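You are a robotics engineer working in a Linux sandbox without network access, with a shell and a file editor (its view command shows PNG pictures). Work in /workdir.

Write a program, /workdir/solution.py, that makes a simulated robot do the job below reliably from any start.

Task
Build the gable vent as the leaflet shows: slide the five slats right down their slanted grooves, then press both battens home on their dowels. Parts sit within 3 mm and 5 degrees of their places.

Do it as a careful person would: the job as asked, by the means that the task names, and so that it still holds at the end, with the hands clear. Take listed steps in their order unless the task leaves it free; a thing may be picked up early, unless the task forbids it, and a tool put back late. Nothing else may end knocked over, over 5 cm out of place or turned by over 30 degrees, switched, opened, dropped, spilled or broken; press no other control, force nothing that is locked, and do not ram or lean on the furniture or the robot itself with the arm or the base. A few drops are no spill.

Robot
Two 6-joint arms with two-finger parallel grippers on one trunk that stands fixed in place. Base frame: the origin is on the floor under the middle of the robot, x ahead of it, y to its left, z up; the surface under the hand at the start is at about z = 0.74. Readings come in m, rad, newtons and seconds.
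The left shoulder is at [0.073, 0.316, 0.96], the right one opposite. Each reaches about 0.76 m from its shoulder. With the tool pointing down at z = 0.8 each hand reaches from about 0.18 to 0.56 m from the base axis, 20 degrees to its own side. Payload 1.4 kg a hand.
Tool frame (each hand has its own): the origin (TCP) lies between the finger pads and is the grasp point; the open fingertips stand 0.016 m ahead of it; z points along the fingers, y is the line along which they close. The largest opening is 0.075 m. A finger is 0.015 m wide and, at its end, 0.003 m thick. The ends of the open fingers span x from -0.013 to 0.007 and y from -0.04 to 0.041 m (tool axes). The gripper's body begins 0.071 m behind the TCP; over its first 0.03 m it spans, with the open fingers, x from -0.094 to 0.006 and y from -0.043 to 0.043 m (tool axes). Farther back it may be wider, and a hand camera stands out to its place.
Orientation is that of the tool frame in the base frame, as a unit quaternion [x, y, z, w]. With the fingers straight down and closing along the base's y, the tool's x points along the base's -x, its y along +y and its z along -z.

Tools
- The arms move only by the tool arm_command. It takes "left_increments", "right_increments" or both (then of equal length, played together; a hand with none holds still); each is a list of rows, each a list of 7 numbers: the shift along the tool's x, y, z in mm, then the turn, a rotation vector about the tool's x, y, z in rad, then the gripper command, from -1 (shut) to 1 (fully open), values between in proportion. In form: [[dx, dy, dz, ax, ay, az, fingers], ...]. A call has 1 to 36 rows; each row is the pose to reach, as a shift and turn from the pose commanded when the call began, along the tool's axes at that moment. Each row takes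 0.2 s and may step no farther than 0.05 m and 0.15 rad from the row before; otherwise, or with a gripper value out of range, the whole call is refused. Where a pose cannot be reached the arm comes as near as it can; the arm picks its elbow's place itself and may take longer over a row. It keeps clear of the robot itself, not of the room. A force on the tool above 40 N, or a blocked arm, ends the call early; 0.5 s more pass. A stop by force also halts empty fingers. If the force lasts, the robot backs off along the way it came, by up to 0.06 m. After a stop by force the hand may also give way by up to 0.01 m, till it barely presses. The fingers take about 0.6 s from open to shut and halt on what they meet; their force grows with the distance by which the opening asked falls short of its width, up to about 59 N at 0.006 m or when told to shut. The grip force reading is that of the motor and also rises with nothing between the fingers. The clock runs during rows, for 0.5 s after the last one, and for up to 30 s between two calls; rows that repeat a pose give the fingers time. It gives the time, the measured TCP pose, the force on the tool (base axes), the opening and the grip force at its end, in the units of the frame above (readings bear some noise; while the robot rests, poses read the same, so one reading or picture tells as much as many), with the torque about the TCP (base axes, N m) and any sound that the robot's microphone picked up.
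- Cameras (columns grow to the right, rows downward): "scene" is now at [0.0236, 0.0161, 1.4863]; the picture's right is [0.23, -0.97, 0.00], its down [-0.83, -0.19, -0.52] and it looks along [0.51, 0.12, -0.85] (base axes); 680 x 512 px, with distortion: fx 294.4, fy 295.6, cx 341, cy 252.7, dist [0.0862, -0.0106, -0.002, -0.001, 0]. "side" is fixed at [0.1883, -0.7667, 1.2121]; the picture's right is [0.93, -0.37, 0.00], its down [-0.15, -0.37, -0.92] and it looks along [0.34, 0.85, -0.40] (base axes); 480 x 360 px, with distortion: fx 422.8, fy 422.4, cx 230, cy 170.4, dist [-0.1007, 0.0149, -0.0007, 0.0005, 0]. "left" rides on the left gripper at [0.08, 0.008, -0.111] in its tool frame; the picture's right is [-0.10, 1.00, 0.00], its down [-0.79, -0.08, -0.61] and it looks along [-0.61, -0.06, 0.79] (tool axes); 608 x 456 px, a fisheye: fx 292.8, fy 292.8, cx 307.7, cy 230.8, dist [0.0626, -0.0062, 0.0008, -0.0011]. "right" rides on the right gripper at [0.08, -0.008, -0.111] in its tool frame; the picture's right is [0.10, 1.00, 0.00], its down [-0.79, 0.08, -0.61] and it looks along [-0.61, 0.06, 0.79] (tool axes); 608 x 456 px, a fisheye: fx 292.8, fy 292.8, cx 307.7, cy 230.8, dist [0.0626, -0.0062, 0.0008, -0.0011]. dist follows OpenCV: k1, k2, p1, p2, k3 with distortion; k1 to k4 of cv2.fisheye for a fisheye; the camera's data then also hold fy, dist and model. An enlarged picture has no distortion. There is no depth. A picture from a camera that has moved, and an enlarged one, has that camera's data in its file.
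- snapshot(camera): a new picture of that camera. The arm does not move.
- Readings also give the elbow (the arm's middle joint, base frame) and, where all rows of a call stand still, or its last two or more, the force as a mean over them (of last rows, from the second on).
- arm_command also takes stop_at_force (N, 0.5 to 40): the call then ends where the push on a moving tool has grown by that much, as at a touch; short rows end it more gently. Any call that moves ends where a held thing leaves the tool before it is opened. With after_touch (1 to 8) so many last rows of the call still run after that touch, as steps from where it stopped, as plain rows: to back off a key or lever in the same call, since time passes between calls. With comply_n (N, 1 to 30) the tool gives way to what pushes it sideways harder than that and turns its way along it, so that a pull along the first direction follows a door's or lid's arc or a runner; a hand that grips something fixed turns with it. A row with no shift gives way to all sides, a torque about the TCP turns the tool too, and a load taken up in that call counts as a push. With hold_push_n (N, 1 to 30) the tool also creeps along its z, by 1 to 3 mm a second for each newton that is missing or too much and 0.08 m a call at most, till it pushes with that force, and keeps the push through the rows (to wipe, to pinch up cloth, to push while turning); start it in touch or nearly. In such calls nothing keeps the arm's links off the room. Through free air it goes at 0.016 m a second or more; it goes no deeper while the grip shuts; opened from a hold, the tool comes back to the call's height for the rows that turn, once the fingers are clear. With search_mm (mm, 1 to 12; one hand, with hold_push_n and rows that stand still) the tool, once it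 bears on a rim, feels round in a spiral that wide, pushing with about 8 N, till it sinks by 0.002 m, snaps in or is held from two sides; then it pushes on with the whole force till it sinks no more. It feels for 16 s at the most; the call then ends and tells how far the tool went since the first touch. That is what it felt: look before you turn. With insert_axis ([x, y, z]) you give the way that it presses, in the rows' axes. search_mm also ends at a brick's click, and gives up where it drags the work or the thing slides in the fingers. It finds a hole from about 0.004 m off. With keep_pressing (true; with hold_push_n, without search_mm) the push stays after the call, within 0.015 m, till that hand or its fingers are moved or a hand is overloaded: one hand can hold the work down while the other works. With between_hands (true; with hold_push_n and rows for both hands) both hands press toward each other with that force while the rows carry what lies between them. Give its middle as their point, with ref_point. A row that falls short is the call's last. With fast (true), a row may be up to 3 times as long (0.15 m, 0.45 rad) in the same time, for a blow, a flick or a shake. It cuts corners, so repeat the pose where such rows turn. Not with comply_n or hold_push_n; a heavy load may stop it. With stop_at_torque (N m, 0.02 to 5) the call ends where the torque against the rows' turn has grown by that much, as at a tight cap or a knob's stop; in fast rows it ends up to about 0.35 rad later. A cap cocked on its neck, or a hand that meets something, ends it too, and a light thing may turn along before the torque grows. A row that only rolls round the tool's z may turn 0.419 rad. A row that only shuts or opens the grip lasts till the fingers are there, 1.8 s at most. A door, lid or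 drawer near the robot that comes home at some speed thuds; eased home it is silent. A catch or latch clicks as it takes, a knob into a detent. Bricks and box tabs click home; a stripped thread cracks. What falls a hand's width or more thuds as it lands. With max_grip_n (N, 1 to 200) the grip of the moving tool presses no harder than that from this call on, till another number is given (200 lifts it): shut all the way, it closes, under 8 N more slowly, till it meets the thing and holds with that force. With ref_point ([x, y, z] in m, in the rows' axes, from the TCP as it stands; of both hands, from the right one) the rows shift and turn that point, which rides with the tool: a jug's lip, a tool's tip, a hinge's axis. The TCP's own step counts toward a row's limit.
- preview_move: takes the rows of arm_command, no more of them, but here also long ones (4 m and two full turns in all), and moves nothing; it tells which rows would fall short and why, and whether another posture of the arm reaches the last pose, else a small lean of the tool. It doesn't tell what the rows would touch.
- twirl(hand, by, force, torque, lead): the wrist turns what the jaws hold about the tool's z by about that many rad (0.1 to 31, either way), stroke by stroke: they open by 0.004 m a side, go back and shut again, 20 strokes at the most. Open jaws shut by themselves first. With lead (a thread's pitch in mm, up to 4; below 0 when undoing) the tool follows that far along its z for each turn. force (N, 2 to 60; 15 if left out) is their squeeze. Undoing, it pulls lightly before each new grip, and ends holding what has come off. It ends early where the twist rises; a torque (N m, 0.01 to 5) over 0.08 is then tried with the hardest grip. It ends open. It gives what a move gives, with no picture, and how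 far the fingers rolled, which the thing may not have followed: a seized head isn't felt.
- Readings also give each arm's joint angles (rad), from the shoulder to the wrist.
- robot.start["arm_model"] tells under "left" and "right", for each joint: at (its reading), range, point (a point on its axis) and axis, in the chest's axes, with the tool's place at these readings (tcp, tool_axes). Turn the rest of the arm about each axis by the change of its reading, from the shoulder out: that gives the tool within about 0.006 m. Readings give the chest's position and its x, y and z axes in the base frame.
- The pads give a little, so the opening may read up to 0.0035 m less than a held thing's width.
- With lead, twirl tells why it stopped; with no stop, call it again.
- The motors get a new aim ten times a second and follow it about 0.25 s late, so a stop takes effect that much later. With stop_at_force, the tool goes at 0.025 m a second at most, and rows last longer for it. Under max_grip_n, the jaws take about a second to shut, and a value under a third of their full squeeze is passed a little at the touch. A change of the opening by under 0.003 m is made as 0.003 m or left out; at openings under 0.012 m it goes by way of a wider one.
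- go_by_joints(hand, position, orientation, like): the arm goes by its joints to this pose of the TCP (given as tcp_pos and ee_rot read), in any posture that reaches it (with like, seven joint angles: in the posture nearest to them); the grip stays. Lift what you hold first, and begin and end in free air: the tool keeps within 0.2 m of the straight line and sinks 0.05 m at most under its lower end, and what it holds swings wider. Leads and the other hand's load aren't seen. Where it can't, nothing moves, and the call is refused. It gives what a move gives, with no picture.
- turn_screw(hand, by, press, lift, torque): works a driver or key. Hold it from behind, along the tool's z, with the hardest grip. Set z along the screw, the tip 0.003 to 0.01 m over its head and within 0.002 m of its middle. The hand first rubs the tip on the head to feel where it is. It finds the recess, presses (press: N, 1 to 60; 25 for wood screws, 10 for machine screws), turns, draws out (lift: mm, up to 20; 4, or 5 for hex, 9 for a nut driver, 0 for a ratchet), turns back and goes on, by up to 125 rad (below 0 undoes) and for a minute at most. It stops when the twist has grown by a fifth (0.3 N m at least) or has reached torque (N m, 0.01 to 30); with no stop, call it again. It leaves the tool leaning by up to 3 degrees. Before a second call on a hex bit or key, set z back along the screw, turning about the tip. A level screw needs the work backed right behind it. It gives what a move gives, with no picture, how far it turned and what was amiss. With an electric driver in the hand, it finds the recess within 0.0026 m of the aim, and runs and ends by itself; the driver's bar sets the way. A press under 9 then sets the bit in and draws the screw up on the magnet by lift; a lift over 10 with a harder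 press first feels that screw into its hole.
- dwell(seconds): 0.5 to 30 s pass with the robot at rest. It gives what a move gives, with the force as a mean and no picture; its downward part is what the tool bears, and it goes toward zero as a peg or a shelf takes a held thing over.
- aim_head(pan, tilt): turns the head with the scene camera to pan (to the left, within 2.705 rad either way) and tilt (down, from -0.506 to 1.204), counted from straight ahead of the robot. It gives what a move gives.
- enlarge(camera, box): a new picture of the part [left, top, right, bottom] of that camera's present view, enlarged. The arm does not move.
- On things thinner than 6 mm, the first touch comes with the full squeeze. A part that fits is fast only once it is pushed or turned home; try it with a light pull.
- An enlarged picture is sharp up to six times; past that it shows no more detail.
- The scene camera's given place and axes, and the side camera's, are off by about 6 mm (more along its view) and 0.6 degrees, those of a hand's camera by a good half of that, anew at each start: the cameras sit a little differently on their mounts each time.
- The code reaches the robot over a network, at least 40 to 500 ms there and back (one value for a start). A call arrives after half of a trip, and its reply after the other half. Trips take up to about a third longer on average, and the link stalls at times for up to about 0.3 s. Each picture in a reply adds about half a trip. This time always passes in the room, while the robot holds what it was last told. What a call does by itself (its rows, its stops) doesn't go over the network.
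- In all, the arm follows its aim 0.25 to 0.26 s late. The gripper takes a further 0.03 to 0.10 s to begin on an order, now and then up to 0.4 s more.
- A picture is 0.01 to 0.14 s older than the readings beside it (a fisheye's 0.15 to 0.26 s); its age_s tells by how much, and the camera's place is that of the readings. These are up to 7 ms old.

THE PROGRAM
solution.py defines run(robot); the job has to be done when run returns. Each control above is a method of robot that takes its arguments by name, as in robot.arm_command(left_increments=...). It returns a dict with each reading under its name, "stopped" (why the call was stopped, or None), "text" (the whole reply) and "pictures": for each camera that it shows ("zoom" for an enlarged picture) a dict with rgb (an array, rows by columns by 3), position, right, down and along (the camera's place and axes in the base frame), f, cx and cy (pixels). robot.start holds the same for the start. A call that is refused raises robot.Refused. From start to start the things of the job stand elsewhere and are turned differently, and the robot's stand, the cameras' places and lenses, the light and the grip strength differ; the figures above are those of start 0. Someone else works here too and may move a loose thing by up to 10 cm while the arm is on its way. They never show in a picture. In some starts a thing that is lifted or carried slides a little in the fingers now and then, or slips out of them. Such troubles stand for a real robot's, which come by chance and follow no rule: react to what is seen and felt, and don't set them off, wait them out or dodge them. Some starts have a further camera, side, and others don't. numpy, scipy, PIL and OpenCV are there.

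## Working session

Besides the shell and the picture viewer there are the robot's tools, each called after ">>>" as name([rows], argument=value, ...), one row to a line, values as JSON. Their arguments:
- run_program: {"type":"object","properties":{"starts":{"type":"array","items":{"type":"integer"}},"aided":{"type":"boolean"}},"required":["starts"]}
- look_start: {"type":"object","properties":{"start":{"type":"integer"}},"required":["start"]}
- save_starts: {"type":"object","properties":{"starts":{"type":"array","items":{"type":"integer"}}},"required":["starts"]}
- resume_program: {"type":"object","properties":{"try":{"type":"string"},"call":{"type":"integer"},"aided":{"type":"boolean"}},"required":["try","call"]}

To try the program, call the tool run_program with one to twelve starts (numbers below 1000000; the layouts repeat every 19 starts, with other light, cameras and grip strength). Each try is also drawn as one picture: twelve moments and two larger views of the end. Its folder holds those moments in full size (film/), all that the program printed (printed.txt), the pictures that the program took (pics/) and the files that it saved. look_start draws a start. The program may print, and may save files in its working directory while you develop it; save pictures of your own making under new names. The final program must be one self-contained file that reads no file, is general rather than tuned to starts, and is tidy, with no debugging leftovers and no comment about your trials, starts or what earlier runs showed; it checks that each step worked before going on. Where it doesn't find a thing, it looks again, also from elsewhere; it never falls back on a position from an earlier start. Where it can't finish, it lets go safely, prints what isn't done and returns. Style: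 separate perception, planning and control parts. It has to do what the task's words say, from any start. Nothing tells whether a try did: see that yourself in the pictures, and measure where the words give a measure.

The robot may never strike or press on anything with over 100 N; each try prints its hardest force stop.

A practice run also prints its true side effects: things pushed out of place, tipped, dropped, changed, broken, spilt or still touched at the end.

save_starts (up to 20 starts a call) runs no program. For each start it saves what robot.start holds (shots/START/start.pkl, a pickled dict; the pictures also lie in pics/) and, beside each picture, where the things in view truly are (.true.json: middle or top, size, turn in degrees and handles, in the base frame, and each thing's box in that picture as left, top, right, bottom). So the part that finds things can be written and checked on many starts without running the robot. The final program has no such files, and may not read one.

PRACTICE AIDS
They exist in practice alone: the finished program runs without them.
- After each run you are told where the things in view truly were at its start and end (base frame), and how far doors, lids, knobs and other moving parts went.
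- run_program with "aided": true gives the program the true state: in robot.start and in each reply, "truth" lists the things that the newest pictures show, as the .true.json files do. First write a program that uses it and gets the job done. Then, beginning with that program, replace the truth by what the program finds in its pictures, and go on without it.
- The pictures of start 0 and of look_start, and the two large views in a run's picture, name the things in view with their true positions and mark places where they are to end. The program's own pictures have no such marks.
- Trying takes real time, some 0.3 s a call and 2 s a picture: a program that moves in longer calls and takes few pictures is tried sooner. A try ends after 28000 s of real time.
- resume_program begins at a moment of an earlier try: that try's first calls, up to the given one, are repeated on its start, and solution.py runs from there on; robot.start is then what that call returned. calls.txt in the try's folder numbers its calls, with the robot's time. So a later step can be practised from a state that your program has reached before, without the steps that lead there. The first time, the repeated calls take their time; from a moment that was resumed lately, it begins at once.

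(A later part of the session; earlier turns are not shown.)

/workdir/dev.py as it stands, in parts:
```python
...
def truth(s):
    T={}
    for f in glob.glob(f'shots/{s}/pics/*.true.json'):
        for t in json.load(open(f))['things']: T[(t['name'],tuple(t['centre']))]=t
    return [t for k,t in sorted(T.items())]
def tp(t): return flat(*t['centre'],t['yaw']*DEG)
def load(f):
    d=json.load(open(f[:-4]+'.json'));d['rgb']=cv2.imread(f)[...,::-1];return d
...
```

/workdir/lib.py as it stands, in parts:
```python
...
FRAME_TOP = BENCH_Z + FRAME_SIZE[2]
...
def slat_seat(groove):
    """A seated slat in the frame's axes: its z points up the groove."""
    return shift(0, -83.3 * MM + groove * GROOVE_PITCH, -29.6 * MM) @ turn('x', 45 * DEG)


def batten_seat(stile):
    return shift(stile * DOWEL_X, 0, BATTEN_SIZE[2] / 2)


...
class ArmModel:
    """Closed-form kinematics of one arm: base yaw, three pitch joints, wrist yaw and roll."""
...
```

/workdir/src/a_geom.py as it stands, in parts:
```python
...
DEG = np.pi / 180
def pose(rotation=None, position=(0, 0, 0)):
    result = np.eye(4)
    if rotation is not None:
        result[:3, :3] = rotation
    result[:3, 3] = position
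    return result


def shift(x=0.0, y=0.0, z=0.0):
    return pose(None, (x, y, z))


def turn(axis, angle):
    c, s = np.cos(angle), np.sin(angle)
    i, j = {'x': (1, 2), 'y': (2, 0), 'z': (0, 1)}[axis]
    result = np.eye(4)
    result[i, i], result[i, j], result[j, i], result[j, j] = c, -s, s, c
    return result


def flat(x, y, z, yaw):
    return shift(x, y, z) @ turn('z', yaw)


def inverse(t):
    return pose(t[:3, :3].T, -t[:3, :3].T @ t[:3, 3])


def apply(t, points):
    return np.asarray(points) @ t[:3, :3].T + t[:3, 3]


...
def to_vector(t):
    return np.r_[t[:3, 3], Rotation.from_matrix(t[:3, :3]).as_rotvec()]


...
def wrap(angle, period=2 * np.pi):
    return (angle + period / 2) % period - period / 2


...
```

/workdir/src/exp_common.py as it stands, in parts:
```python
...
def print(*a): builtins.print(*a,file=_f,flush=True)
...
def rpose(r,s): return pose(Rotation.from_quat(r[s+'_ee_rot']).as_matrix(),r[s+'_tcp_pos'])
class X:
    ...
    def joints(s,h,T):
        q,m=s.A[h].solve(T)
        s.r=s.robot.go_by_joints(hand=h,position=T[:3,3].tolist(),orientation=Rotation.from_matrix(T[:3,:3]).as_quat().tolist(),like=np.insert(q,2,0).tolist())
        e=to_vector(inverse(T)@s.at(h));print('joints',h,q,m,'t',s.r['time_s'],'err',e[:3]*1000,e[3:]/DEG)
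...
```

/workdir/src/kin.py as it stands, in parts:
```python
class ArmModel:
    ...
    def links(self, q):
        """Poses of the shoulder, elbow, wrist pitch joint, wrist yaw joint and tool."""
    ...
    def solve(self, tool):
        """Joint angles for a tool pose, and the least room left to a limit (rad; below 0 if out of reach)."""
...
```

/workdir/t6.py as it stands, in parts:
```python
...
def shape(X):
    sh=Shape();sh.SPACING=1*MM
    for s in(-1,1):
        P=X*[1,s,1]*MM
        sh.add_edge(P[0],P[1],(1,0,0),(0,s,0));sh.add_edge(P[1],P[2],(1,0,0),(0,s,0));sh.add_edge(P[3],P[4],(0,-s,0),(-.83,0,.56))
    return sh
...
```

View /workdir/v/a.png

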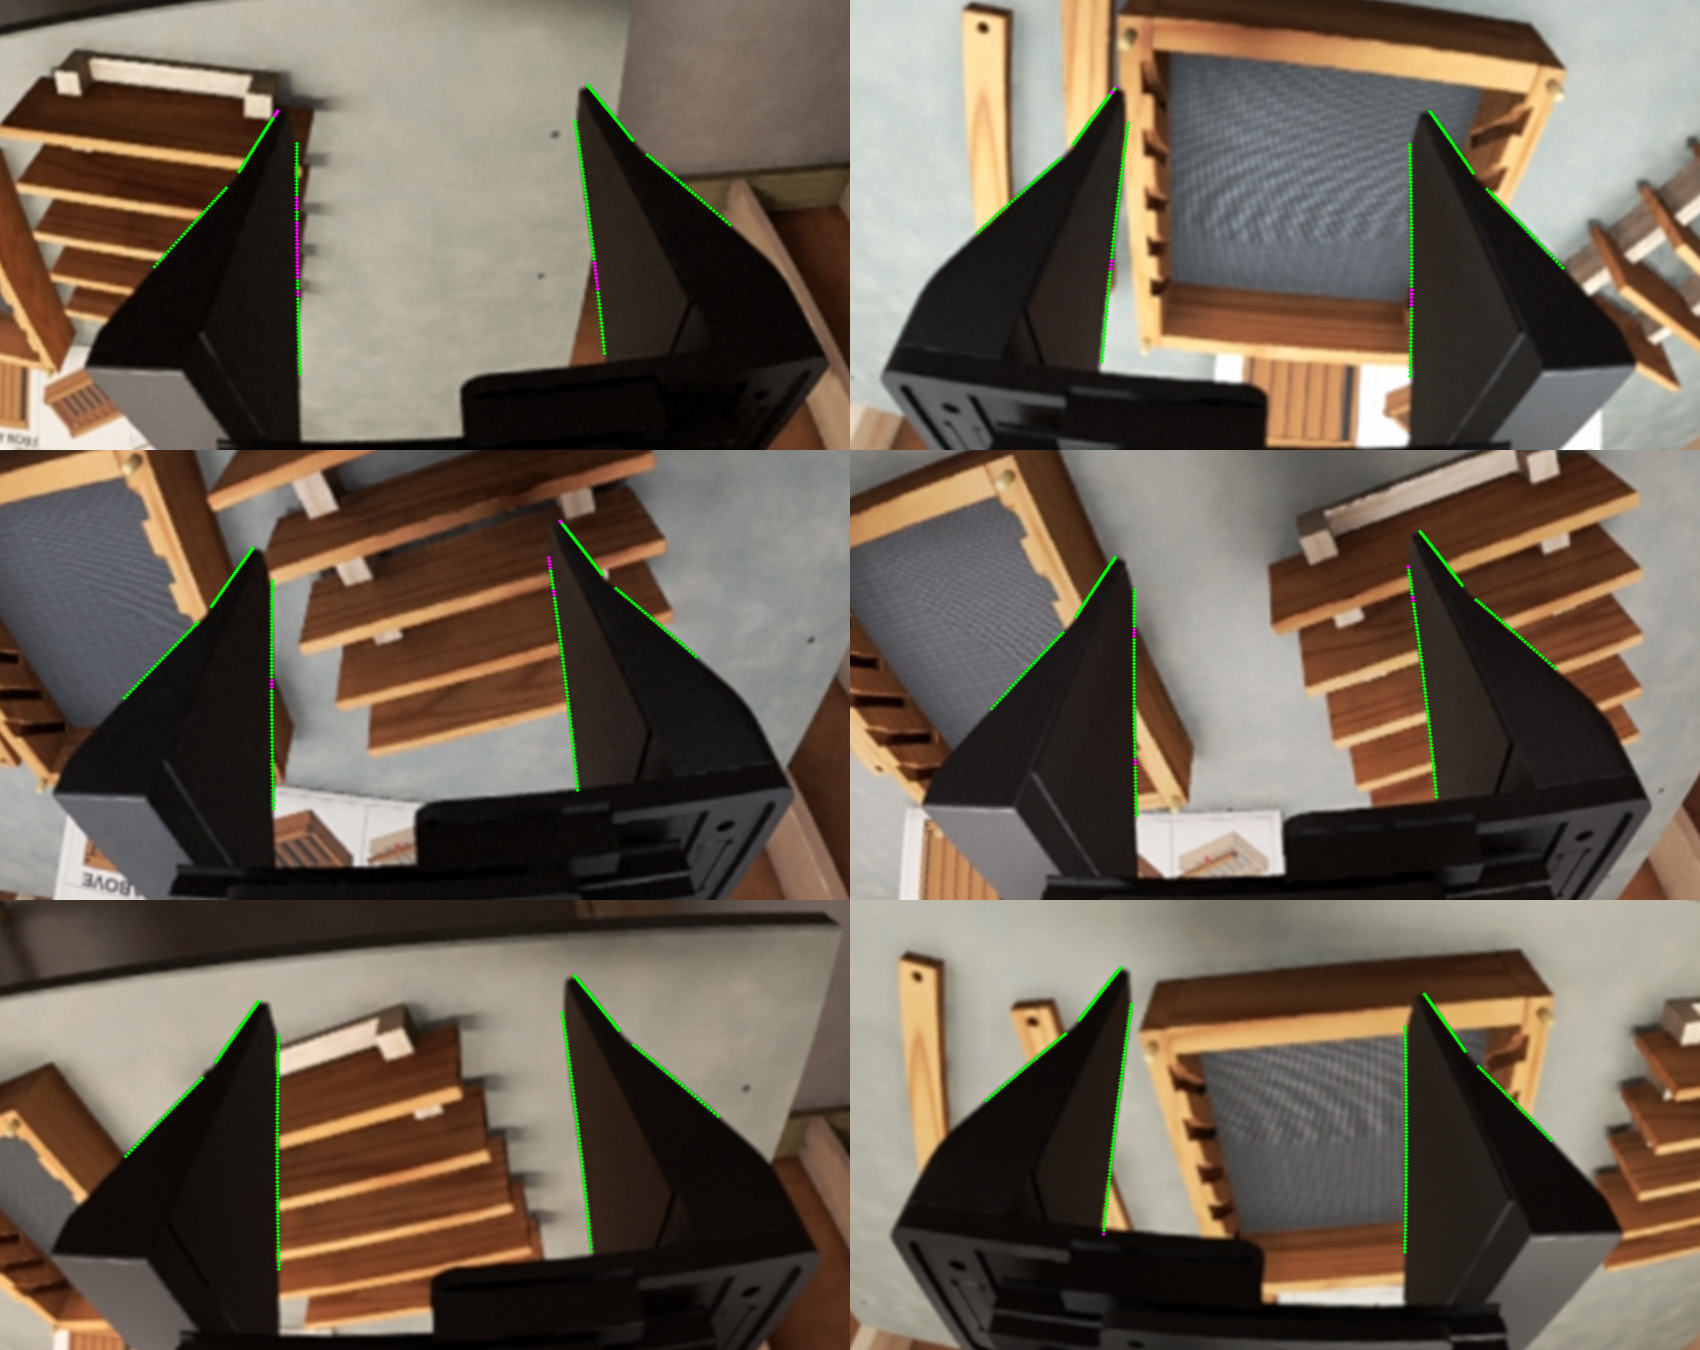

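```bash
cd /workdir
cat > src/exp7.py <<'E'
def run(robot):
    x=X(robot);rng=np.random.default_rng(1);L=[]
    D=turn('y',np.pi)
    x.joints('right',shift(.22,-.5,1.0)@D)
    h='left';A=x.A[h]
    T=shift(.5,.08,.93)@turn('y',-45*DEG)@turn('z',-90*DEG)@D
    x.joints(h,T);C=T.copy()
    def go(Ts,tag):
        nonlocal C
        rows=[]
        for t in Ts:
            v=to_vector(inverse(C)@t);rows.append([*(v[:3]*1000),*v[3:],1])
        r=robot.arm_command(left_increments=[[float(a) for a in r] for r in rows]);C=Ts[-1]
        L.append((tag,C,rpose(r,h),r[h+'_joint angles'],r[h+'_ft_force'],r['time_s']))
    q0=A.solve(T)[0]
    go([T],'stay');go([T]*5,'stay')
    for sgn,n in((1,8),(-1,16),(1,8)):
        for i in range(n):
            q0=q0+sgn*.002;go([A.links(q0)[4]],'ramp')
    for i in range(25):
        q=q0+rng.normal(size=6)*.008;go([A.links(q)[4]],'rand')
    for amp in(.01,.02):
      for i in range(8):
        q=q0+rng.normal(size=6)*.008
        go([A.links(q+amp*a)[4] for a in(1,1,-.8,-.8,.6,.6,-.45,-.45,.3,.3,-.15,0)],'dith%g'%amp)
    pickle.dump((L,A.base,A.limits),open('L.pkl','wb'))
E
cat src/a_geom.py src/kin.py src/exp_common.py src/exp7.py > solution.py
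```

```text
(no output)
```

>>> run_program(starts=[5], aided=true)

```text
start 5: the program ran to its end; ended at 102 s after 77 calls; force stops 0; side effects: none; picture: runs/013_start5/film.png
truly, at the start (base frame, m): vent frame middle [0.485, 0.008, 0.779], turned -97.0 degrees; cedar slat middle [0.385, 0.301, 0.787], turned -81.0 degrees; cedar slat middle [0.44, 0.309, 0.787], turned -81.0 degrees; cedar slat middle [0.494, 0.318, 0.787], turned -81.0 degrees; cedar slat middle [0.548, 0.327, 0.787], turned -81.0 degrees; cedar slat middle [0.603, 0.336, 0.787], turned -81.0 degrees; cedar batten middle [0.563, -0.25, 0.748], turned -80.0 degrees; cedar batten middle [0.579, -0.357, 0.748], turned -90.0 degrees; slat rack middle [0.494, 0.318, 0.757], turned -81.0 degrees
truly, at the end (base frame, m): vent frame middle [0.485, 0.008, 0.779], turned -97.0 degrees; cedar slat middle [0.385, 0.301, 0.787], turned -81.0 degrees; cedar slat middle [0.44, 0.309, 0.787], turned -81.0 degrees; cedar slat middle [0.494, 0.318, 0.787], turned -81.0 degrees; cedar slat middle [0.548, 0.327, 0.787], turned -81.0 degrees; cedar slat middle [0.603, 0.336, 0.787], turned -81.0 degrees; cedar batten middle [0.563, -0.25, 0.748], turned -80.0 degrees; cedar batten middle [0.579, -0.357, 0.748], turned -90.0 degrees; slat rack middle [0.494, 0.318, 0.757], turned -81.0 degrees; vent leaflet middle [0.838, 0.105, 0.873], turned -103.0 degrees
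```

```bash
cd /workdir; cat > t7.py <<'E'
from dev import *
import sys
L,_,_=pickle.load(open(sorted(glob.glob('runs/*/L.pkl'))[-1],'rb'));A=ArmModel('left',pickle.load(open('shots/5/start.pkl','rb')))
q00=A.solve(L[0][1])[0];prev=None
np.set_printoptions(precision=1,formatter={'float':'{:5.1f}'.format})
for tag,C,R,j,F,t in L:
    qc=A.solve(C)[0];qr=A.solve(R)[0]
    print(tag[:8].ljust(8),'c',(qc-q00)*1000,'lag',(qc-qr)*1000,'xyz',(R[:3,3]-C[:3,3])*1000)
E
python3 t7.py
```

```text
stay     c [  0.0   0.0   0.0   0.0   0.0   0.0] lag [ -4.5   5.4   2.1  -7.4   6.3  -8.2] xyz [ -1.9  -2.5   1.6]
stay     c [  0.0   0.0   0.0   0.0   0.0   0.0] lag [ -4.3   5.6   1.8  -7.2   6.4  -8.1] xyz [ -1.9  -2.4   1.6]
ramp     c [  2.0   2.0   2.0   2.0   2.0   2.0] lag [ -2.1   6.8   3.4  -4.3   5.4  -1.8] xyz [ -0.4  -1.9   3.3]
ramp     c [  4.0   4.0   4.0   4.0   4.0   4.0] lag [ -2.3   0.2   8.9 -10.1   2.9  -0.7] xyz [ -0.2  -1.8   1.8]
ramp     c [  6.0   6.0   6.0   6.0   6.0   6.0] lag [ -0.1   2.0   1.4   1.7   5.0   1.4] xyz [  0.4  -1.3   1.2]
ramp     c [  8.0   8.0   8.0   8.0   8.0   8.0] lag [ -1.2   1.8   3.9  -0.8   0.2   1.1] xyz [  0.5  -1.2   2.1]
ramp     c [ 10.0  10.0  10.0  10.0  10.0  10.0] lag [  2.8   3.5   2.9  -3.8   5.5   6.3] xyz [  0.8   0.3   1.9]
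ramp     c [ 12.0  12.0  12.0  12.0  12.0  12.0] lag [  2.3   3.8   5.0  -1.2   6.1   6.1] xyz [  1.5  -0.7   2.9]
ramp     c [ 14.0  14.0  14.0  14.0  14.0  14.0] lag [  3.8   0.0   5.9  -7.5   5.6  -1.8] xyz [  0.8   0.7   0.7]
ramp     c [ 16.0  16.0  16.0  16.0  16.0  16.0] lag [  4.4   1.9   5.3  -1.5   3.4   2.1] xyz [  1.9   0.6   2.2]
ramp     c [ 14.0  14.0  14.0  14.0  14.0  14.0] lag [  4.0   2.1   1.7  -1.3   2.8   2.0] xyz [  1.1   1.2   1.2]
ramp     c [ 12.0  12.0  12.0  12.0  12.0  12.0] lag [  1.6  -0.1   0.7  -6.4   0.1  -0.7] xyz [ -0.4   1.3  -0.5]
ramp     c [ 10.0  10.0  10.0  10.0  10.0  10.0] lag [ -1.1  -2.8   1.8  -2.8  -1.3  -3.1] xyz [ -0.4  -0.2  -0.9]
ramp     c [  8.0   8.0   8.0   8.0   8.0   8.0] lag [ -2.9  -5.2   2.2  -6.9  -5.8  -7.0] xyz [ -1.3   0.1  -2.0]
ramp     c [  6.0   6.0   6.0   6.0   6.0   6.0] lag [ -1.0  -4.2  -4.4   7.0  -2.7   1.5] xyz [ -0.2   0.0  -2.4]
ramp     c [  4.0   4.0   4.0   4.0   4.0   4.0] lag [ -0.1  -4.9  -4.7   2.0  -2.1  -1.6] xyz [ -0.9   1.0  -3.5]
ramp     c [  2.0   2.0   2.0   2.0   2.0   2.0] lag [ -4.9  -7.1   2.0  -2.2  -6.0  -2.5] xyz [ -1.0  -1.2  -2.4]
ramp     c [  0.0  -0.0   0.0   0.0   0.0   0.0] lag [ -1.4  -7.6   0.1  -2.4  -5.2  -2.2] xyz [ -0.7   0.5  -3.3]
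ramp     c [ -2.0  -2.0  -2.0  -2.0  -2.0  -2.0] lag [ -4.2 -11.4   1.6  -5.8  -9.4  -4.1] xyz [ -1.5   0.1  -4.6]
ramp     c [ -4.0  -4.0  -4.0  -4.0  -4.0  -4.0] lag [ -1.1  -3.9  -4.7   3.1  -2.0  -0.2] xyz [ -0.8   0.3  -2.9]
ramp     c [ -6.0  -6.0  -6.0  -6.0  -6.0  -6.0] lag [ -4.3  -6.8  -4.3  -0.0  -1.7   0.6] xyz [ -1.9  -0.8  -4.5]
ramp     c [ -8.0  -8.0  -8.0  -8.0  -8.0  -8.0] lag [  1.2  -5.7  -1.9   2.4   0.7  -0.2] xyz [  0.0   0.6  -3.1]
ramp     c [-10.0 -10.0 -10.0 -10.0 -10.0 -10.0] lag [ -0.5  -7.4  -3.2  -0.5  -1.1  -1.9] xyz [ -1.0   0.6  -4.6]
ramp     c [-12.0 -12.0 -12.0 -12.0 -12.0 -12.0] lag [ -2.3  -9.7   2.3  -7.4  -3.2  -4.6] xyz [ -1.3   0.0  -4.5]
ramp     c [-14.0 -14.0 -14.0 -14.0 -14.0 -14.0] lag [ -2.2  -9.4   4.1  -7.2  -3.7  -7.5] xyz [ -0.9  -0.2  -3.7]
ramp     c [-16.0 -16.0 -16.0 -16.0 -16.0 -16.0] lag [ -2.6  -9.0   3.0  -9.7  -2.1  -6.9] xyz [ -1.5  -0.2  -4.3]
ramp     c [-14.0 -14.0 -14.0 -14.0 -14.0 -14.0] lag [ -1.4  -5.3   3.7  -5.8  -1.9  -4.5] xyz [ -0.5  -0.2  -1.8]
ramp     c [-12.0 -12.0 -12.0 -12.0 -12.0 -12.0] lag [ -2.4  -3.5   4.0  -4.9   0.4  -3.4] xyz [ -0.6  -1.2  -1.0]
ramp     c [-10.0 -10.0 -10.0 -10.0 -10.0 -10.0] lag [  2.0  -1.8  -1.0   1.0   1.0  -0.8] xyz [  0.3   0.8  -1.2]
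ramp     c [ -8.0  -8.0  -8.0  -8.0  -8.0  -8.0] lag [  0.8   0.1  -8.4   7.1   3.4   1.0] xyz [ -0.7   0.5  -2.3]
ramp     c [ -6.0  -6.0  -6.0  -6.0  -6.0  -6.0] lag [  1.4   1.9  -5.6   7.9   4.6   1.8] xyz [  0.2  -0.0  -0.5]
ramp     c [ -4.0  -4.0  -4.0  -4.0  -4.0  -4.0] lag [  2.1   3.8  -3.7   8.0   4.2   4.4] xyz [  0.9   0.0   1.2]
ramp     c [ -2.0  -2.0  -2.0  -2.0  -2.0  -2.0] lag [  3.9   6.7  -1.5   2.1   7.2   5.6] xyz [  0.9   0.6   2.4]
ramp     c [  0.0  -0.0   0.0   0.0   0.0   0.0] lag [  2.9   5.1  -3.1   6.1   3.6   2.2] xyz [  0.9   0.5   1.7]
rand     c [  2.8   6.6   2.6 -10.4   7.2   3.6] lag [  2.5   5.4  -1.3  -4.2   6.4   3.9] xyz [ -0.2   0.8   1.2]
rand     c [ -4.3   4.6   2.9   2.4   0.2   4.4] lag [ -1.3   3.6  -4.1   6.9  -1.6  -0.5] xyz [ -0.1  -0.5   1.1]
rand     c [ -5.9  -1.3  -3.9   4.8   0.3  -2.3] lag [ -0.5  -1.5  -3.7   0.0   0.2  -4.3] xyz [ -1.0   0.4  -2.1]
rand     c [ -6.3  -2.1   0.1  -2.2  10.4   8.1] lag [ -2.0  -0.5  -1.9  -1.7   2.7   2.8] xyz [ -1.1  -0.8  -1.2]
rand     c [-21.7 -15.1  -1.4  -3.4   1.7   1.7] lag [ -1.4 -10.5  -0.5  -0.4  -0.4  -2.6] xyz [ -0.7  -0.3  -5.1]
rand     c [ 16.9  -8.9  -3.0  16.3   5.2   5.3] lag [ -0.4  -5.8  -3.0  -0.9  -0.2  -3.1] xyz [ -1.0   0.6  -3.8]
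rand     c [ -4.1 -13.2   1.3   0.9  -9.8  -5.5] lag [ -1.5  -2.6  -4.5   2.1  -0.7   1.6] xyz [ -0.9   0.0  -2.4]
rand     c [ -0.6  -7.6  -0.8   0.8   0.3  -4.1] lag [ -1.0   1.1  -3.8  -1.1   0.7  -0.6] xyz [ -1.2   0.2  -1.0]
rand     c [  4.7   7.1   2.6  -6.5   5.9  -4.0] lag [  2.9   6.4  -4.4  -0.5   3.2   0.8] xyz [ -0.2   1.5   1.1]
rand     c [  7.0  -8.6   7.3  -0.2 -10.0  -2.5] lag [  2.7  -9.8   4.8  -8.6  -3.7  -0.0] xyz [  0.3   2.1  -3.5]
rand     c [  0.4   2.2  -7.9  -8.9   1.6  -3.7] lag [ -1.9   2.6  -2.6   2.1   4.2   3.5] xyz [ -0.6  -1.3   0.3]
rand     c [  1.9   6.1 -13.2   2.0   9.8  -2.4] lag [ -0.8   2.8  -2.6   3.7   5.8   1.9] xyz [ -0.3  -1.2   0.4]
rand     c [ -6.5   6.0   2.0   7.2  -2.8 -11.9] lag [ -1.4   1.9   3.9   8.4  -4.4  -3.4] xyz [  1.8  -1.6   3.4]
rand     c [ -0.9  -3.6   6.2   1.5 -13.0  -9.6] lag [  1.7  -6.8   0.7   1.3  -1.7   1.9] xyz [  0.6   0.8  -2.5]
rand     c [  7.1   5.4  -5.1  -0.0   3.6   3.7] lag [  3.4  -0.4   2.0  -6.3   5.7   4.1] xyz [  0.2   1.1  -0.5]
rand     c [  7.0   2.1  -0.8  -2.1   8.4 -18.0] lag [ -0.4  -2.4   4.8  -3.5   2.6  -5.0] xyz [  0.1  -0.9  -0.2]
rand     c [ -1.1   0.3 -11.4   2.7  -5.2   6.9] lag [ -2.9  -4.4  -4.6   4.5  -4.2   5.8] xyz [ -0.7  -0.3  -2.6]
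rand     c [ -1.0   5.4   9.8   3.1  -7.0 -12.1] lag [ -6.3   0.1  -0.7   2.6  -1.7  -2.1] xyz [ -1.2  -2.7   0.1]
rand     c [ 14.0  -0.9  -5.5   1.2  -1.5   6.8] lag [  0.8  -3.7  -6.0   4.2  -2.1  -0.1] xyz [ -0.5   1.3  -3.1]
rand     c [  0.3   0.1  -5.7   3.8  -8.3   5.3] lag [ -5.2  -3.9  -4.4   2.3  -1.1   0.9] xyz [ -1.8  -1.5  -2.9]
rand     c [ 12.2 -12.2 -19.7   4.9  20.4  -8.0] lag [  2.1  -7.6  -3.5  -2.0   8.7  -0.9] xyz [ -0.9   0.6  -5.7]
rand     c [-10.0   4.7  -6.7  -4.0  -2.8   4.3] lag [ -4.4  10.1  -7.3  10.7  -6.6   5.7] xyz [ -0.4  -1.1   4.1]
rand     c [ -3.2   2.2  -1.4  -6.8  -2.6  -7.6] lag [ -0.7   5.2  -1.3   5.4  -5.9  -1.3] xyz [  0.6   0.1   3.0]
rand     c [  0.1  -9.0  -8.7  11.7  -0.4  -0.4] lag [  4.3  -3.5  -6.1   3.1  -1.2   4.0] xyz [  0.2   2.8  -3.2]
rand     c [  4.1  -3.4  -1.8   3.4   2.3  -9.3] lag [  0.6  -0.5  -3.2   0.8   0.5  -0.1] xyz [ -0.4   0.7  -1.3]
dith0.01 c [  6.7  -4.7  -8.4  -7.2  -3.1  13.0] lag [  0.2  -2.0  -6.7   9.1   1.8   2.5] xyz [ -0.1   0.0  -2.3]
dith0.01 c [ -9.4   1.3 -17.1  -0.0   7.2  -1.9] lag [ -1.0   1.5   4.9  -9.3  -3.4  -1.6] xyz [ -0.4   0.2   1.6]
dith0.01 c [ -5.0   1.9   5.6   5.3  15.8   1.7] lag [  0.5  -2.5  -5.2   3.4  -0.6   2.3] xyz [ -0.5   0.8  -2.4]
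dith0.01 c [ -4.7  -1.0  -0.6   0.9  -0.2   1.4] lag [ -0.4  -2.0  -2.6  -0.5  -0.8   0.2] xyz [ -0.7   0.5  -1.8]
dith0.01 c [-13.4   6.6  -4.6  -9.4   5.1  10.5] lag [ -2.2   0.8   0.6  -1.3  -3.9  -0.7] xyz [ -0.4  -0.4   0.7]
dith0.01 c [  3.9   1.3  -7.5  23.0   7.0  -9.1] lag [  1.1  -2.1  -0.3  -5.4  -0.8   2.6] xyz [ -0.5   1.3  -1.5]
dith0.01 c [ -6.2   0.7 -12.4   1.3  -3.7   9.8] lag [ -0.1  -2.3  -1.8  -0.7  -0.3   0.8] xyz [ -0.5   0.4  -1.7]
dith0.01 c [  7.7 -21.7   0.3 -12.9   8.9   1.3] lag [  1.7  -0.2  -2.3   4.3   0.9   1.7] xyz [  0.5   0.5  -0.4]
dith0.02 c [  4.4  -8.5  14.6  16.2  -8.5   3.0] lag [  0.8  -0.8   8.1  -5.3  -0.7  -1.0] xyz [  1.1  -0.3   1.9]
dith0.02 c [ -5.4  -0.2 -10.1  14.9  -7.8  -2.4] lag [ -1.2  -4.2  -6.7   4.6  -2.3   3.1] xyz [ -1.0   0.5  -3.5]
dith0.02 c [  4.0  -5.2  -1.9  -4.5  -1.1  -9.4] lag [ -1.2  -2.2  -0.0  -3.0  -2.8  -1.6] xyz [ -0.7   0.2  -1.1]
dith0.02 c [ -3.5  -1.7  -2.7   0.5  -2.3   6.0] lag [ -0.4  -2.0   4.8  -1.6   0.1  -2.7] xyz [  0.6  -0.8   0.5]
dith0.02 c [ -2.6  -1.1  -5.3  -4.2 -10.1   4.2] lag [ -0.3  -1.4   3.3  -4.2   0.0  -1.2] xyz [ -0.0  -0.2  -0.0]
dith0.02 c [ -9.1  -6.0   2.9   3.2  -3.2 -16.2] lag [ -1.4  -3.5   5.0  -1.6  -6.3  -1.2] xyz [  0.6  -0.3   0.5]
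dith0.02 c [  3.4   2.1 -11.3   6.2  -5.6  -9.0] lag [ -1.9  -7.6   3.5  -4.8  -4.8  -3.8] xyz [ -0.5  -0.0  -2.6]
dith0.02 c [  0.8  -1.4   1.6 -12.8  14.5  -4.8] lag [ -0.2  -5.3   7.3  -3.1  -0.8  -3.3] xyz [  0.8  -0.8  -0.3]
```

```bash
cd /workdir; cat > t7.py <<'E'
from dev import *
import matplotlib; matplotlib.use('Agg'); import matplotlib.pyplot as plt
L,_,_=pickle.load(open(sorted(glob.glob('runs/*/L.pkl'))[-1],'rb'));A=ArmModel('left',pickle.load(open('shots/5/start.pkl','rb')))
qc=np.array([A.solve(l[1])[0] for l in L]);qr=np.array([np.delete(l[3],2) for l in L]);qp=np.array([A.solve(l[2])[0] for l in L])
f,ax=plt.subplots(6,1,figsize=(14,13))
for j in range(6):
    ax[j].plot((qc[:,j]-qc[0,j])*1000,'k.-');ax[j].plot((qr[:,j]-qc[0,j])*1000,'r.-');ax[j].plot((qp[:,j]-qc[0,j])*1000,'b.',ms=3);ax[j].grid()
plt.tight_layout();plt.savefig('v/a.png',dpi=90)
E
python3 t7.py
```

```text
Traceback (most recent call last):
  File "/workdir/t7.py", line 2, in <module>
    import matplotlib; matplotlib.use('Agg'); import matplotlib.pyplot as plt
    ^^^^^^^^^^^^^^^^^
ModuleNotFoundError: No module named 'matplotlib'
```

```bash
cd /workdir; cat > t7.py <<'E'
from dev import *
L,_,_=pickle.load(open(sorted(glob.glob('runs/*/L.pkl'))[-1],'rb'));A=ArmModel('left',pickle.load(open('shots/5/start.pkl','rb')))
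qc=np.array([A.solve(l[1])[0] for l in L]);qr=np.array([np.delete(l[3],2) for l in L]);qp=np.array([A.solve(l[2])[0] for l in L])
im=np.full((1200,1400,3),255,np.uint8)
for j in range(6):
    for g in(-20,-10,0,10,20): cv2.line(im,(0,100+200*j-4*g),(1400,100+200*j-4*g),(220,220,220))
    for q,c in((qc,(0,0,0)),(qr,(0,0,255)),(qp,(255,0,0))):
        P=np.c_[10+18*np.arange(len(q)),100+200*j-4000*(q[:,j]-qc[0,j])].astype(np.int32)
        if c!=(255,0,0): cv2.polylines(im,[P],False,c,1,cv2.LINE_AA)
        for p in P: cv2.circle(im,tuple(map(int,p)),2,c,-1)
cv2.imwrite('v/a.png',im)
E
python3 t7.py
```

```text
(no output)
```

View /workdir/v/a.png

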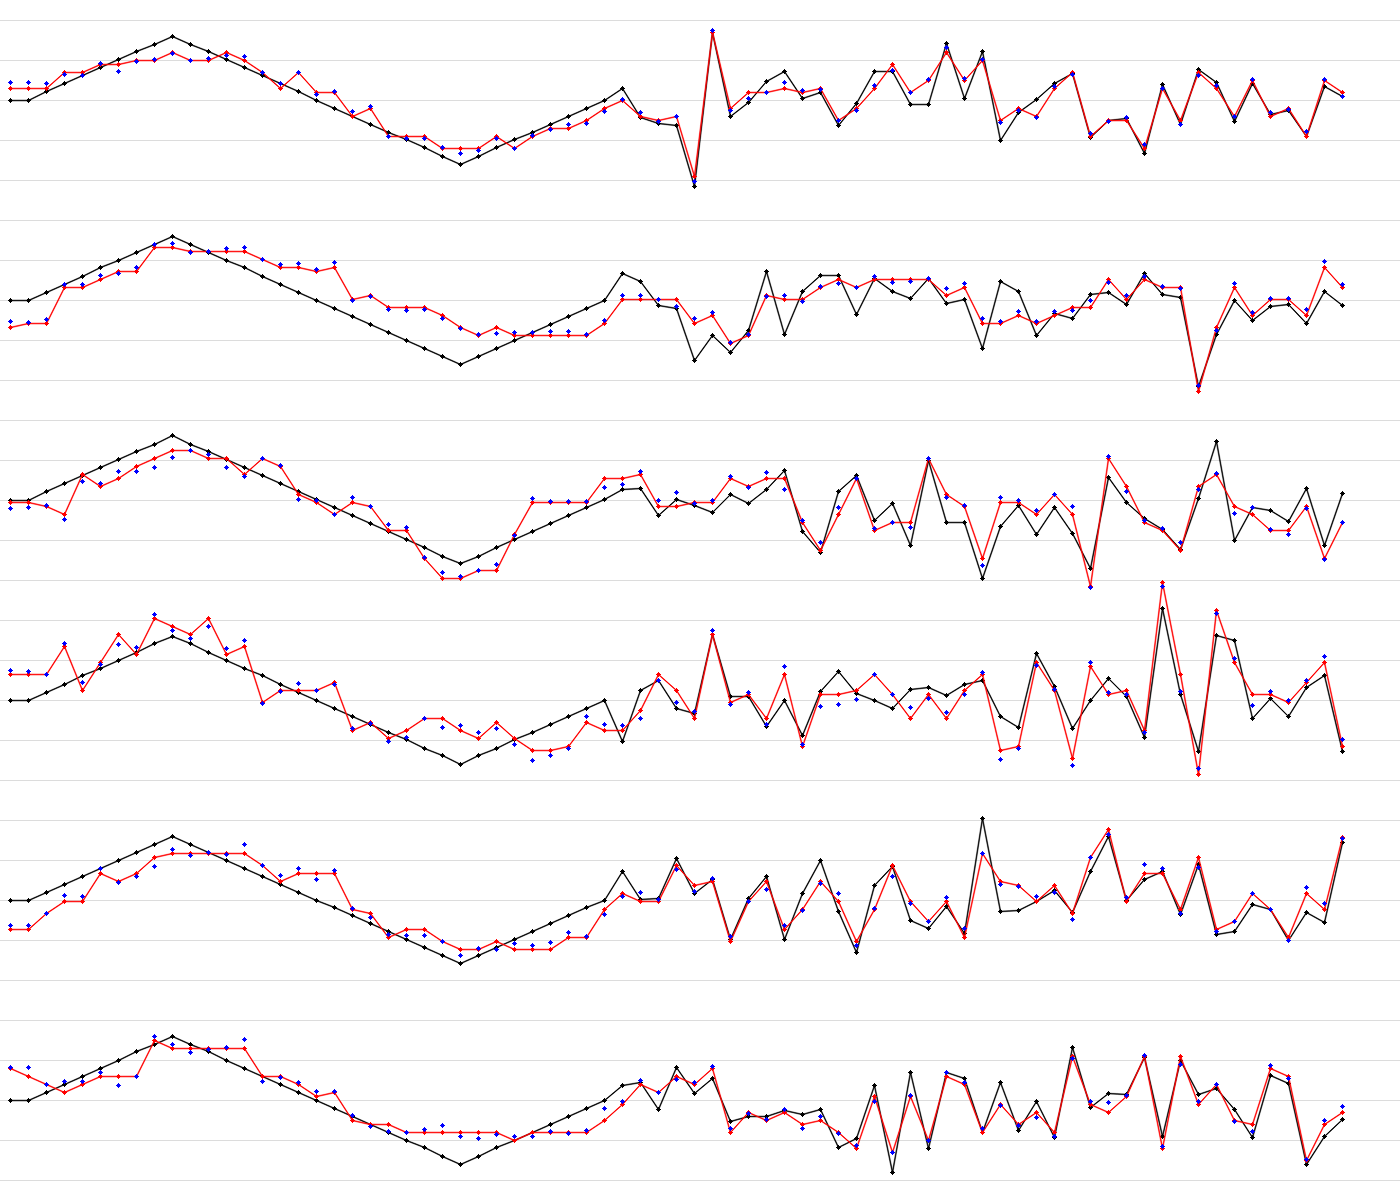

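```bash
cd /workdir
cat > t8.py <<'E'
from dev import *
st=pickle.load(open('shots/5/start.pkl','rb'));A=ArmModel('left',st)
def G(off,inl,out,flip,h=.028): return shift(off,0,h)@turn('x',out)@turn('y',inl)@turn('z',flip)@turn('x',np.pi)
for s in range(19):
    T=truth(s);sl=sorted([t for t in T if t['name']=='cedar slat'],key=lambda t:t['centre'][0]);line=f"{s} {sl[4]['centre'][:2]} {sl[4]['yaw']} "
    for t in sl[3:]:
      S=tp(t)
      for inls in([0],[-15,0,15],[-30,-15,0,15,30],[-45,45]):
        best=None
        for out in range(0,35):
            for off in(-.04,0,.04):
              for inl in inls:
                for flip in(0,np.pi):
                    ok=True
                    for up in(0,.035):
                        q,m=A.solve(S@shift(z=up)@G(off,inl*DEG,out*DEG,flip))
                        if m<.1 or q[2]-.24<.45: ok=False
                    if ok and best is None: best=(out,int(off*1000),inl,int(flip>0))
            if best:break
        line+=f' {best}'
      line+=' |'
    print(line.replace(', ',','))
E
python3 t8.py; ls runs/006_start5/pics | head -80 | tr '\n' ' '
```

```text
0 [0.579,0.47] -75.0  (0,-40,0,0) (0,-40,-15,1) (0,-40,-15,1) (0,-40,45,0) | (10,-40,0,1) (10,-40,0,1) (9,-40,30,0) (10,-40,45,0) |
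1 [0.647,0.314] -68.0  (1,-40,0,0) (0,-40,-15,0) (0,-40,-30,0) (0,-40,-45,0) | (14,-40,0,0) (11,-40,-15,0) (10,-40,-30,0) (9,-40,-45,1) |
2 [0.613,0.228] -118.0  (0,-40,0,1) (0,-40,0,1) (0,-40,0,1) (0,-40,45,0) | (7,40,0,1) (4,40,15,1) (2,0,30,1) (0,-40,45,1) |
3 [0.601,0.345] -112.0  (0,40,0,0) (0,-40,15,0) (0,-40,15,0) (0,-40,45,0) | (2,40,0,1) (0,0,15,1) (0,-40,30,1) (0,-40,45,0) |
4 [0.598,0.278] -87.0  (0,-40,0,0) (0,-40,-15,0) (0,-40,-30,0) (0,-40,-45,1) | (8,-40,0,0) (7,40,-15,0) (7,0,-30,1) (7,40,-45,1) |
5 [0.603,0.336] -81.0  (0,-40,0,0) (0,-40,-15,0) (0,-40,-30,0) (0,-40,-45,1) | (9,-40,0,0) (8,40,-15,0) (8,40,-30,1) (8,40,-45,1) |
6 [0.651,0.341] -85.0  (8,-40,0,1) (8,-40,-15,1) (8,-40,-15,1) (9,40,-45,1) | (21,-40,0,1) (20,-40,15,0) (20,-40,15,0) (23,40,-45,1) |
7 [0.628,0.487] -69.0  (9,-40,0,1) (9,-40,-15,1) (8,40,-30,1) (9,40,-45,1) | (22,-40,0,0) (22,-40,-15,1) (21,40,-30,1) (23,40,-45,1) |
8 [0.616,0.38] -72.0  (0,-40,0,0) (0,-40,-15,0) (0,-40,-30,0) (0,-40,-45,0) | (12,-40,0,0) (11,0,-15,0) (11,-40,-30,1) (10,40,-45,1) |
9 [0.633,0.252] -89.0  (3,-40,0,0) (2,40,-15,0) (2,40,-30,0) (2,40,-45,1) | (16,-40,0,0) (16,-40,-15,1) (16,-40,-15,1) (16,40,-45,1) |
10 [0.557,0.43] -59.0  (0,-40,0,0) (0,-40,-15,0) (0,-40,-30,0) (0,-40,-45,0) | (0,-40,0,0) (0,-40,-15,0) (0,-40,-30,0) (0,-40,-45,0) |
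11 [0.624,0.283] -72.0  (0,-40,0,0) (0,-40,-15,0) (0,-40,-30,0) (0,-40,-45,0) | (9,-40,0,0) (6,-40,-15,0) (4,-40,-30,0) (2,40,-45,0) |
12 [0.616,0.156] -114.0  (2,0,0,1) (1,-40,15,1) (0,-40,30,1) (0,-40,45,0) | (15,0,0,1) (15,-40,15,1) (14,0,30,0) (14,-40,45,0) |
13 [0.632,0.3] -97.0  (2,0,0,1) (1,-40,15,1) (0,-40,30,1) (0,-40,45,0) | (15,0,0,1) (15,-40,15,1) (15,-40,15,1) (14,-40,45,0) |
14 [0.573,0.411] -75.0  (0,-40,0,0) (0,-40,-15,0) (0,-40,-30,0) (0,-40,-45,1) | (5,-40,0,1) (4,40,-15,0) (4,40,-30,1) (5,40,-45,1) |
15 [0.61,0.197] -104.0  (0,-40,0,1) (0,-40,0,1) (0,-40,0,1) (0,-40,45,0) | (13,-40,0,1) (13,-40,0,1) (12,-40,30,0) (13,-40,45,0) |
16 [0.621,0.397] -85.0  (2,0,0,1) (1,-40,15,1) (1,-40,15,1) (1,-40,45,0) | (15,-40,0,1) (15,-40,0,1) (14,-40,30,0) (15,-40,45,0) |
17 [0.639,0.344] -86.0  (5,-40,0,1) (5,-40,0,1) (5,-40,0,1) (6,-40,45,0) | (18,-40,0,1) (18,-40,0,1) (18,-40,0,1) (20,-40,45,0) |
18 [0.568,0.418] -72.0  (0,-40,0,0) (0,-40,-15,0) (0,-40,-30,0) (0,-40,-45,0) | (4,-40,0,0) (3,40,-15,0) (3,40,-30,0) (3,40,-45,1) |
000_left.json 000_left.png 000_right.json 000_right.png 000_scene.json 000_scene.png 000_side.json 000_side.png 009_side.json 009_side.png 012_side.json 012_side.png 014_side.json 014_side.png 016_side.json 016_side.png 018_right.json 018_right.png 019_left.json 019_left.png 021_right.json 021_right.png 024_right.json 024_right.png 026_right.json 026_right.png 028_right.json 028_right.png 030_right.json 030_right.png 033_right.json 033_right.png 035_right.json 035_right.png 037_side.json 037_side.png 038_side.json 038_side.png 040_right.json 040_right.png 043_right.json 043_right.png 046_right.json 046_right.png 050_side.json 050_side.png 052_side.json 052_side.png 054_side.json 054_side.png 057_side.json 057_side.png 059_right.json 059_right.png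 060_scene.json 060_scene.png 061_zoom.json 061_zoom.png 063_zoom.json 063_zoom.png 065_zoom.json 065_zoom.png 067_zoom.json 067_zoom.png 070_zoom.json 070_zoom.png 072_zoom.json 072_zoom.png 074_zoom.json 074_zoom.png 076_zoom.json 076_zoom.png 079_zoom.json 079_zoom.png 
```

```bash
cd /workdir; cat > t7.py <<'E'
from dev import *
from scipy.optimize import least_squares
L,_,_=pickle.load(open(sorted(glob.glob('runs/*/L.pkl'))[-1],'rb'));A=ArmModel('left',pickle.load(open('shots/5/start.pkl','rb')))
L=[l for l in L if not l[0].startswith('dith')]
qc=np.array([A.solve(l[1])[0] for l in L]);qp=np.array([A.solve(l[2])[0] for l in L])
def res(v):
    d,b=v[:6]*1e-3,v[6:]*1e-3;R=[];q=qp[0]
    for i in range(1,len(L)):
        q=np.clip(q,qc[i]-b-abs(d),qc[i]-b+abs(d));T=A.links(q)[4]
        R.append(np.r_[(T[:3,3]-L[i][2][:3,3])*1000,to_vector(inverse(T)@L[i][2])[3:]*114])
    return np.array(R)
print(res(np.zeros(12)).std(0))
r=least_squares(lambda v:res(v).ravel(),np.r_[np.ones(6)*3,np.zeros(6)]);print(r.x,res(r.x).std(0))
print(np.diff(res(r.x),axis=0).std(0))
E
python3 t7.py
```

```text
[0.88 1.06 2.5  0.6  0.56 0.39]
[ 2.53  6.26  1.37 -0.11  3.95  2.21 -0.29 -1.94 -0.67 -0.38  0.49 -0.17] [0.66 0.8  0.96 0.35 0.24 0.29]
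[0.77 1.   1.11 0.47 0.33 0.37]
```

```bash
cd /workdir
python3 - <<'E'
s=open('src/a_geom.py').read()
s=s.replace('''def turn(axis, angle):
    c, s = np.cos(angle), np.sin(angle)
    i, j = {'x': (1, 2), 'y': (2, 0), 'z': (0, 1)}[axis]
    result = np.eye(4)
    result[i, i], result[i, j], result[j, i], result[j, j] = c, -s, s, c
    return result
''','''def turn(axis, angle):
    """One pose, or a stack of them for an array of angles."""
    c, s = np.cos(angle), np.sin(angle)
    i, j = {'x': (1, 2), 'y': (2, 0), 'z': (0, 1)}[axis]
    result = np.zeros(np.shape(angle) + (4, 4)) + np.eye(4)
    result[..., i, i], result[..., i, j], result[..., j, i], result[..., j, j] = c, -s, s, c
    return result
''')
s=s.replace('''    return np.asarray(points) @ t[:3, :3].T + t[:3, 3]''','''    return np.asarray(points) @ t[:3, :3].T + t[:3, 3]''')
open('src/a_geom.py','w').write(s)
E
cat > src/d_kin.py <<'E'


# =============================================================================
# The arms' kinematics
# =============================================================================

class ArmModel:
    """Closed-form kinematics of one arm (base yaw, three pitch joints, wrist yaw, roll) for one pose or a stack."""

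    SHOULDER_OFFSET, UPPER, FORE = 0.02, 0.264, (0.245, 0.06)
    WRIST, TOOL, CRANK = 0.074, 0.1663, 0.044
    LEAST_BEND = 0.3

    def __init__(self, side, start):
        data = start['arm_model'][side]
        self.sign = 1.0 if side == 'right' else -1.0
        self.base = np.array(start['chest position']) + [*data['point'][0][:2], 0.0]
        self.limits = np.delete(np.array(data['range']), 2, axis=0)
        self.straight = np.arctan2(self.FORE[1], self.FORE[0])
        self.limits[2, 0] = self.straight + self.LEAST_BEND

    def links(self, joints):
        """Poses of the shoulder, elbow, wrist pitch joint, wrist yaw joint and tool."""
        q = np.moveaxis(joints, -1, 0)
        shoulder = shift(*self.base) @ turn('z', self.sign * q[0]) @ shift(self.SHOULDER_OFFSET) @ turn('y', q[1])
        elbow = shoulder @ shift(z=self.UPPER) @ turn('y', q[2] - np.pi / 2)
        wrist = elbow @ shift(self.FORE[0], 0, self.FORE[1]) @ turn('y', q[3] - np.pi / 2)
        hand = wrist @ shift(z=-self.WRIST) @ turn('x', -self.sign * (q[4] - np.pi / 2))
        tool = hand @ turn('z', -self.sign * q[5]) @ turn('y', np.pi) @ shift(self.CRANK, 0, self.TOOL)
        return shoulder, elbow, wrist, hand, tool

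    def tool(self, joints):
        return self.links(joints)[-1]

    def joints(self, tool):
        """Joint angles for a tool pose. Beyond the arm's reach the elbow comes out bent backward."""
        x, y, z = np.moveaxis((tool @ shift(-self.CRANK, 0, -self.TOOL))[..., :3, 3] - self.base, -1, 0)
        heading = np.arctan2(y, x)
        local = turn('z', -heading) @ tool
        pitch = np.arctan2(-local[..., 0, 2], -local[..., 2, 2])
        swing = np.arcsin(np.clip(local[..., 1, 2], -1, 1))
        rest = turn('x', -swing) @ turn('y', -pitch) @ local
        roll = np.arctan2(-rest[..., 0, 1], rest[..., 1, 1])
        out = np.hypot(x, y) - self.SHOULDER_OFFSET + self.WRIST * np.sin(pitch)
        up = z + self.WRIST * np.cos(pitch)
        fore = np.hypot(*self.FORE)
        cosine = (out ** 2 + up ** 2 - self.UPPER ** 2 - fore ** 2) / (2 * self.UPPER * fore)
        bend = np.arccos(np.clip(cosine, -1, 1)) - np.maximum(cosine - 1, 0)
        lean = np.arctan2(out, up) - np.arctan2(fore * np.sin(bend), self.UPPER + fore * np.cos(bend))
        elbow = bend + self.straight
        return np.stack([self.sign * heading, lean, elbow, wrap(pitch + np.pi - lean - elbow),
                         np.pi / 2 - self.sign * swing, -self.sign * roll], -1)

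    def room(self, joints):
        """The least angle left to a joint's limit; below 0 where the pose can't be taken."""
        return np.minimum(joints - self.limits[:, 0], self.limits[:, 1] - joints).min(-1)
E
cat > t9.py <<'E'
from dev import *
st=pickle.load(open('shots/5/start.pkl','rb'));L=ArmModel('left',st);R=ArmModel('right',st)
T=shift(.4,.1,.9)@turn('y',2.8)@turn('z',.4)@turn('x',.2);print(np.abs(L.tool(L.joints(T))-T).max(),np.abs(R.tool(R.joints(T))-T).max())
room=lambda A,T:A.room(A.joints(T))
def G(off,inl,flip,h=.026): return shift(off,0,h)@turn('y',inl)@turn('z',flip)@turn('x',np.pi)
def B(off,p,flip): return shift(0,off,.012)@turn('z',np.pi/2)@turn('y',p)@turn('z',flip)@turn('x',np.pi)
xs=np.arange(.40,.56,.02);ys=np.arange(.16,-.17,-.02)
for yaw in(-105,-90,-75):
    F=np.array([[flat(x,y,FRAME_TOP,yaw*DEG) for y in ys] for x in xs])
    def slats(inls,offs): return np.min([np.max([np.min([room(L,F@slat_seat(k)@shift(z=z)@G(o,i*DEG,f)) for z in(.02,.12)],0) for o in offs for i in inls for f in(0,np.pi)],0) for k in range(5)],0)
    def bat(A,s): return np.max([np.min([room(A,F@batten_seat(s)@shift(z=z)@B(0,p*DEG,f)) for z in(0,.04)],0) for p in(-35,-20,0,20,35) for f in(0,np.pi)],0)
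    a=slats([0],[0]);b=slats([-20,0,20],[-.03,0,.03]);c=np.minimum(bat(R,1),bat(R,-1));d=bat(L,-1)
    print('yaw',yaw,'cols y .16..-.16; plain slats | leaned slats | battens right | left batten by left')
    for i in range(len(xs))[::-1]: print('%.2f'%xs[i],*[''.join('.' if v<0 else str(min(9,int(v*10))) for v in m[i]) for m in(a,b,c,d)],sep='  ')
E
python3 t9.py
```

```text
4.440892098500626e-16 0.022122858698281553
yaw -105 cols y .16..-.16; plain slats | leaned slats | battens right | left batten by left
0.56  33445665432220...  567676676654321..  ................0  888887776554320..
0.54  233445665432110..  56677777777654220  ...............12  9999998887665431.
0.52  2233455676431110.  45677777777765422  ..............134  99999999988765431
0.50  1223445677643100.  45677777888777543  .............2356  99999999999887653
0.48  12233455677642000  45667777788888764  .........00.23567  99999999999998765
0.46  1122345567875420.  45666777788888875  .........00135678  99999999999999876
0.44  1122344567886531.  45666666788888887  ........111356789  99999999999999987
0.42  0122344567887642.  45666666788888898  ........113467888  99999999999999998
0.40  01123445678887541  45666666788888998  .......0224577877  99999999999999999
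yaw -90 cols y .16..-.16; plain slats | leaned slats | battens right | left batten by left
0.56  5677654310.......  77888888876542000  .............1345  9999999887765431.
0.54  5567876532.......  7778888888765420.  ............13456  99999999998765431
0.52  45677876542......  77788888888875430  ...........135678  99999999999887653
0.50  455678876531.....  66778888899987642  ..........1356789  99999999999998765
0.48  4556788876531....  66678888899998754  .........13567899  99999999999999876
0.46  44567877776530...  66677877899999875  ........034678999  99999999999999987
0.44  34566777777642...  66677777889999986  ........245789999  99999999999999998
0.42  344567777777531..  66677777788888887  .......1356899999  99999999999999999
0.40  334567777777642..  66667777788888888  ....00.2467899999  99999999999999999
yaw -75 cols y .16..-.16; plain slats | leaned slats | battens right | left batten by left
0.56  8765431..........  88899998876531...  ..........1345678  9999999998765431.
0.54  88776532.........  888999999876532..  .........13467889  99999999998876431
0.52  877776542........  8878999988876531.  ........134678999  99999999999987643
0.50  7777776542.......  77788888888876531  .......0346789999  99999999999998764
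0.48  77777776542......  77778888888887653  .......2457899999  99999999999998875
0.46  777777665431.....  77778888887777764  ......13568999999  99999999999998876
0.44  6777776554320....  77777877777777775  .....035678999999  99999989999998877
0.42  6777765544320....  77777777777777775  .....245789999999  88999998999999877
0.40  6776665443210....  77777777777777775  ....0356899999999  77888998899999877
```

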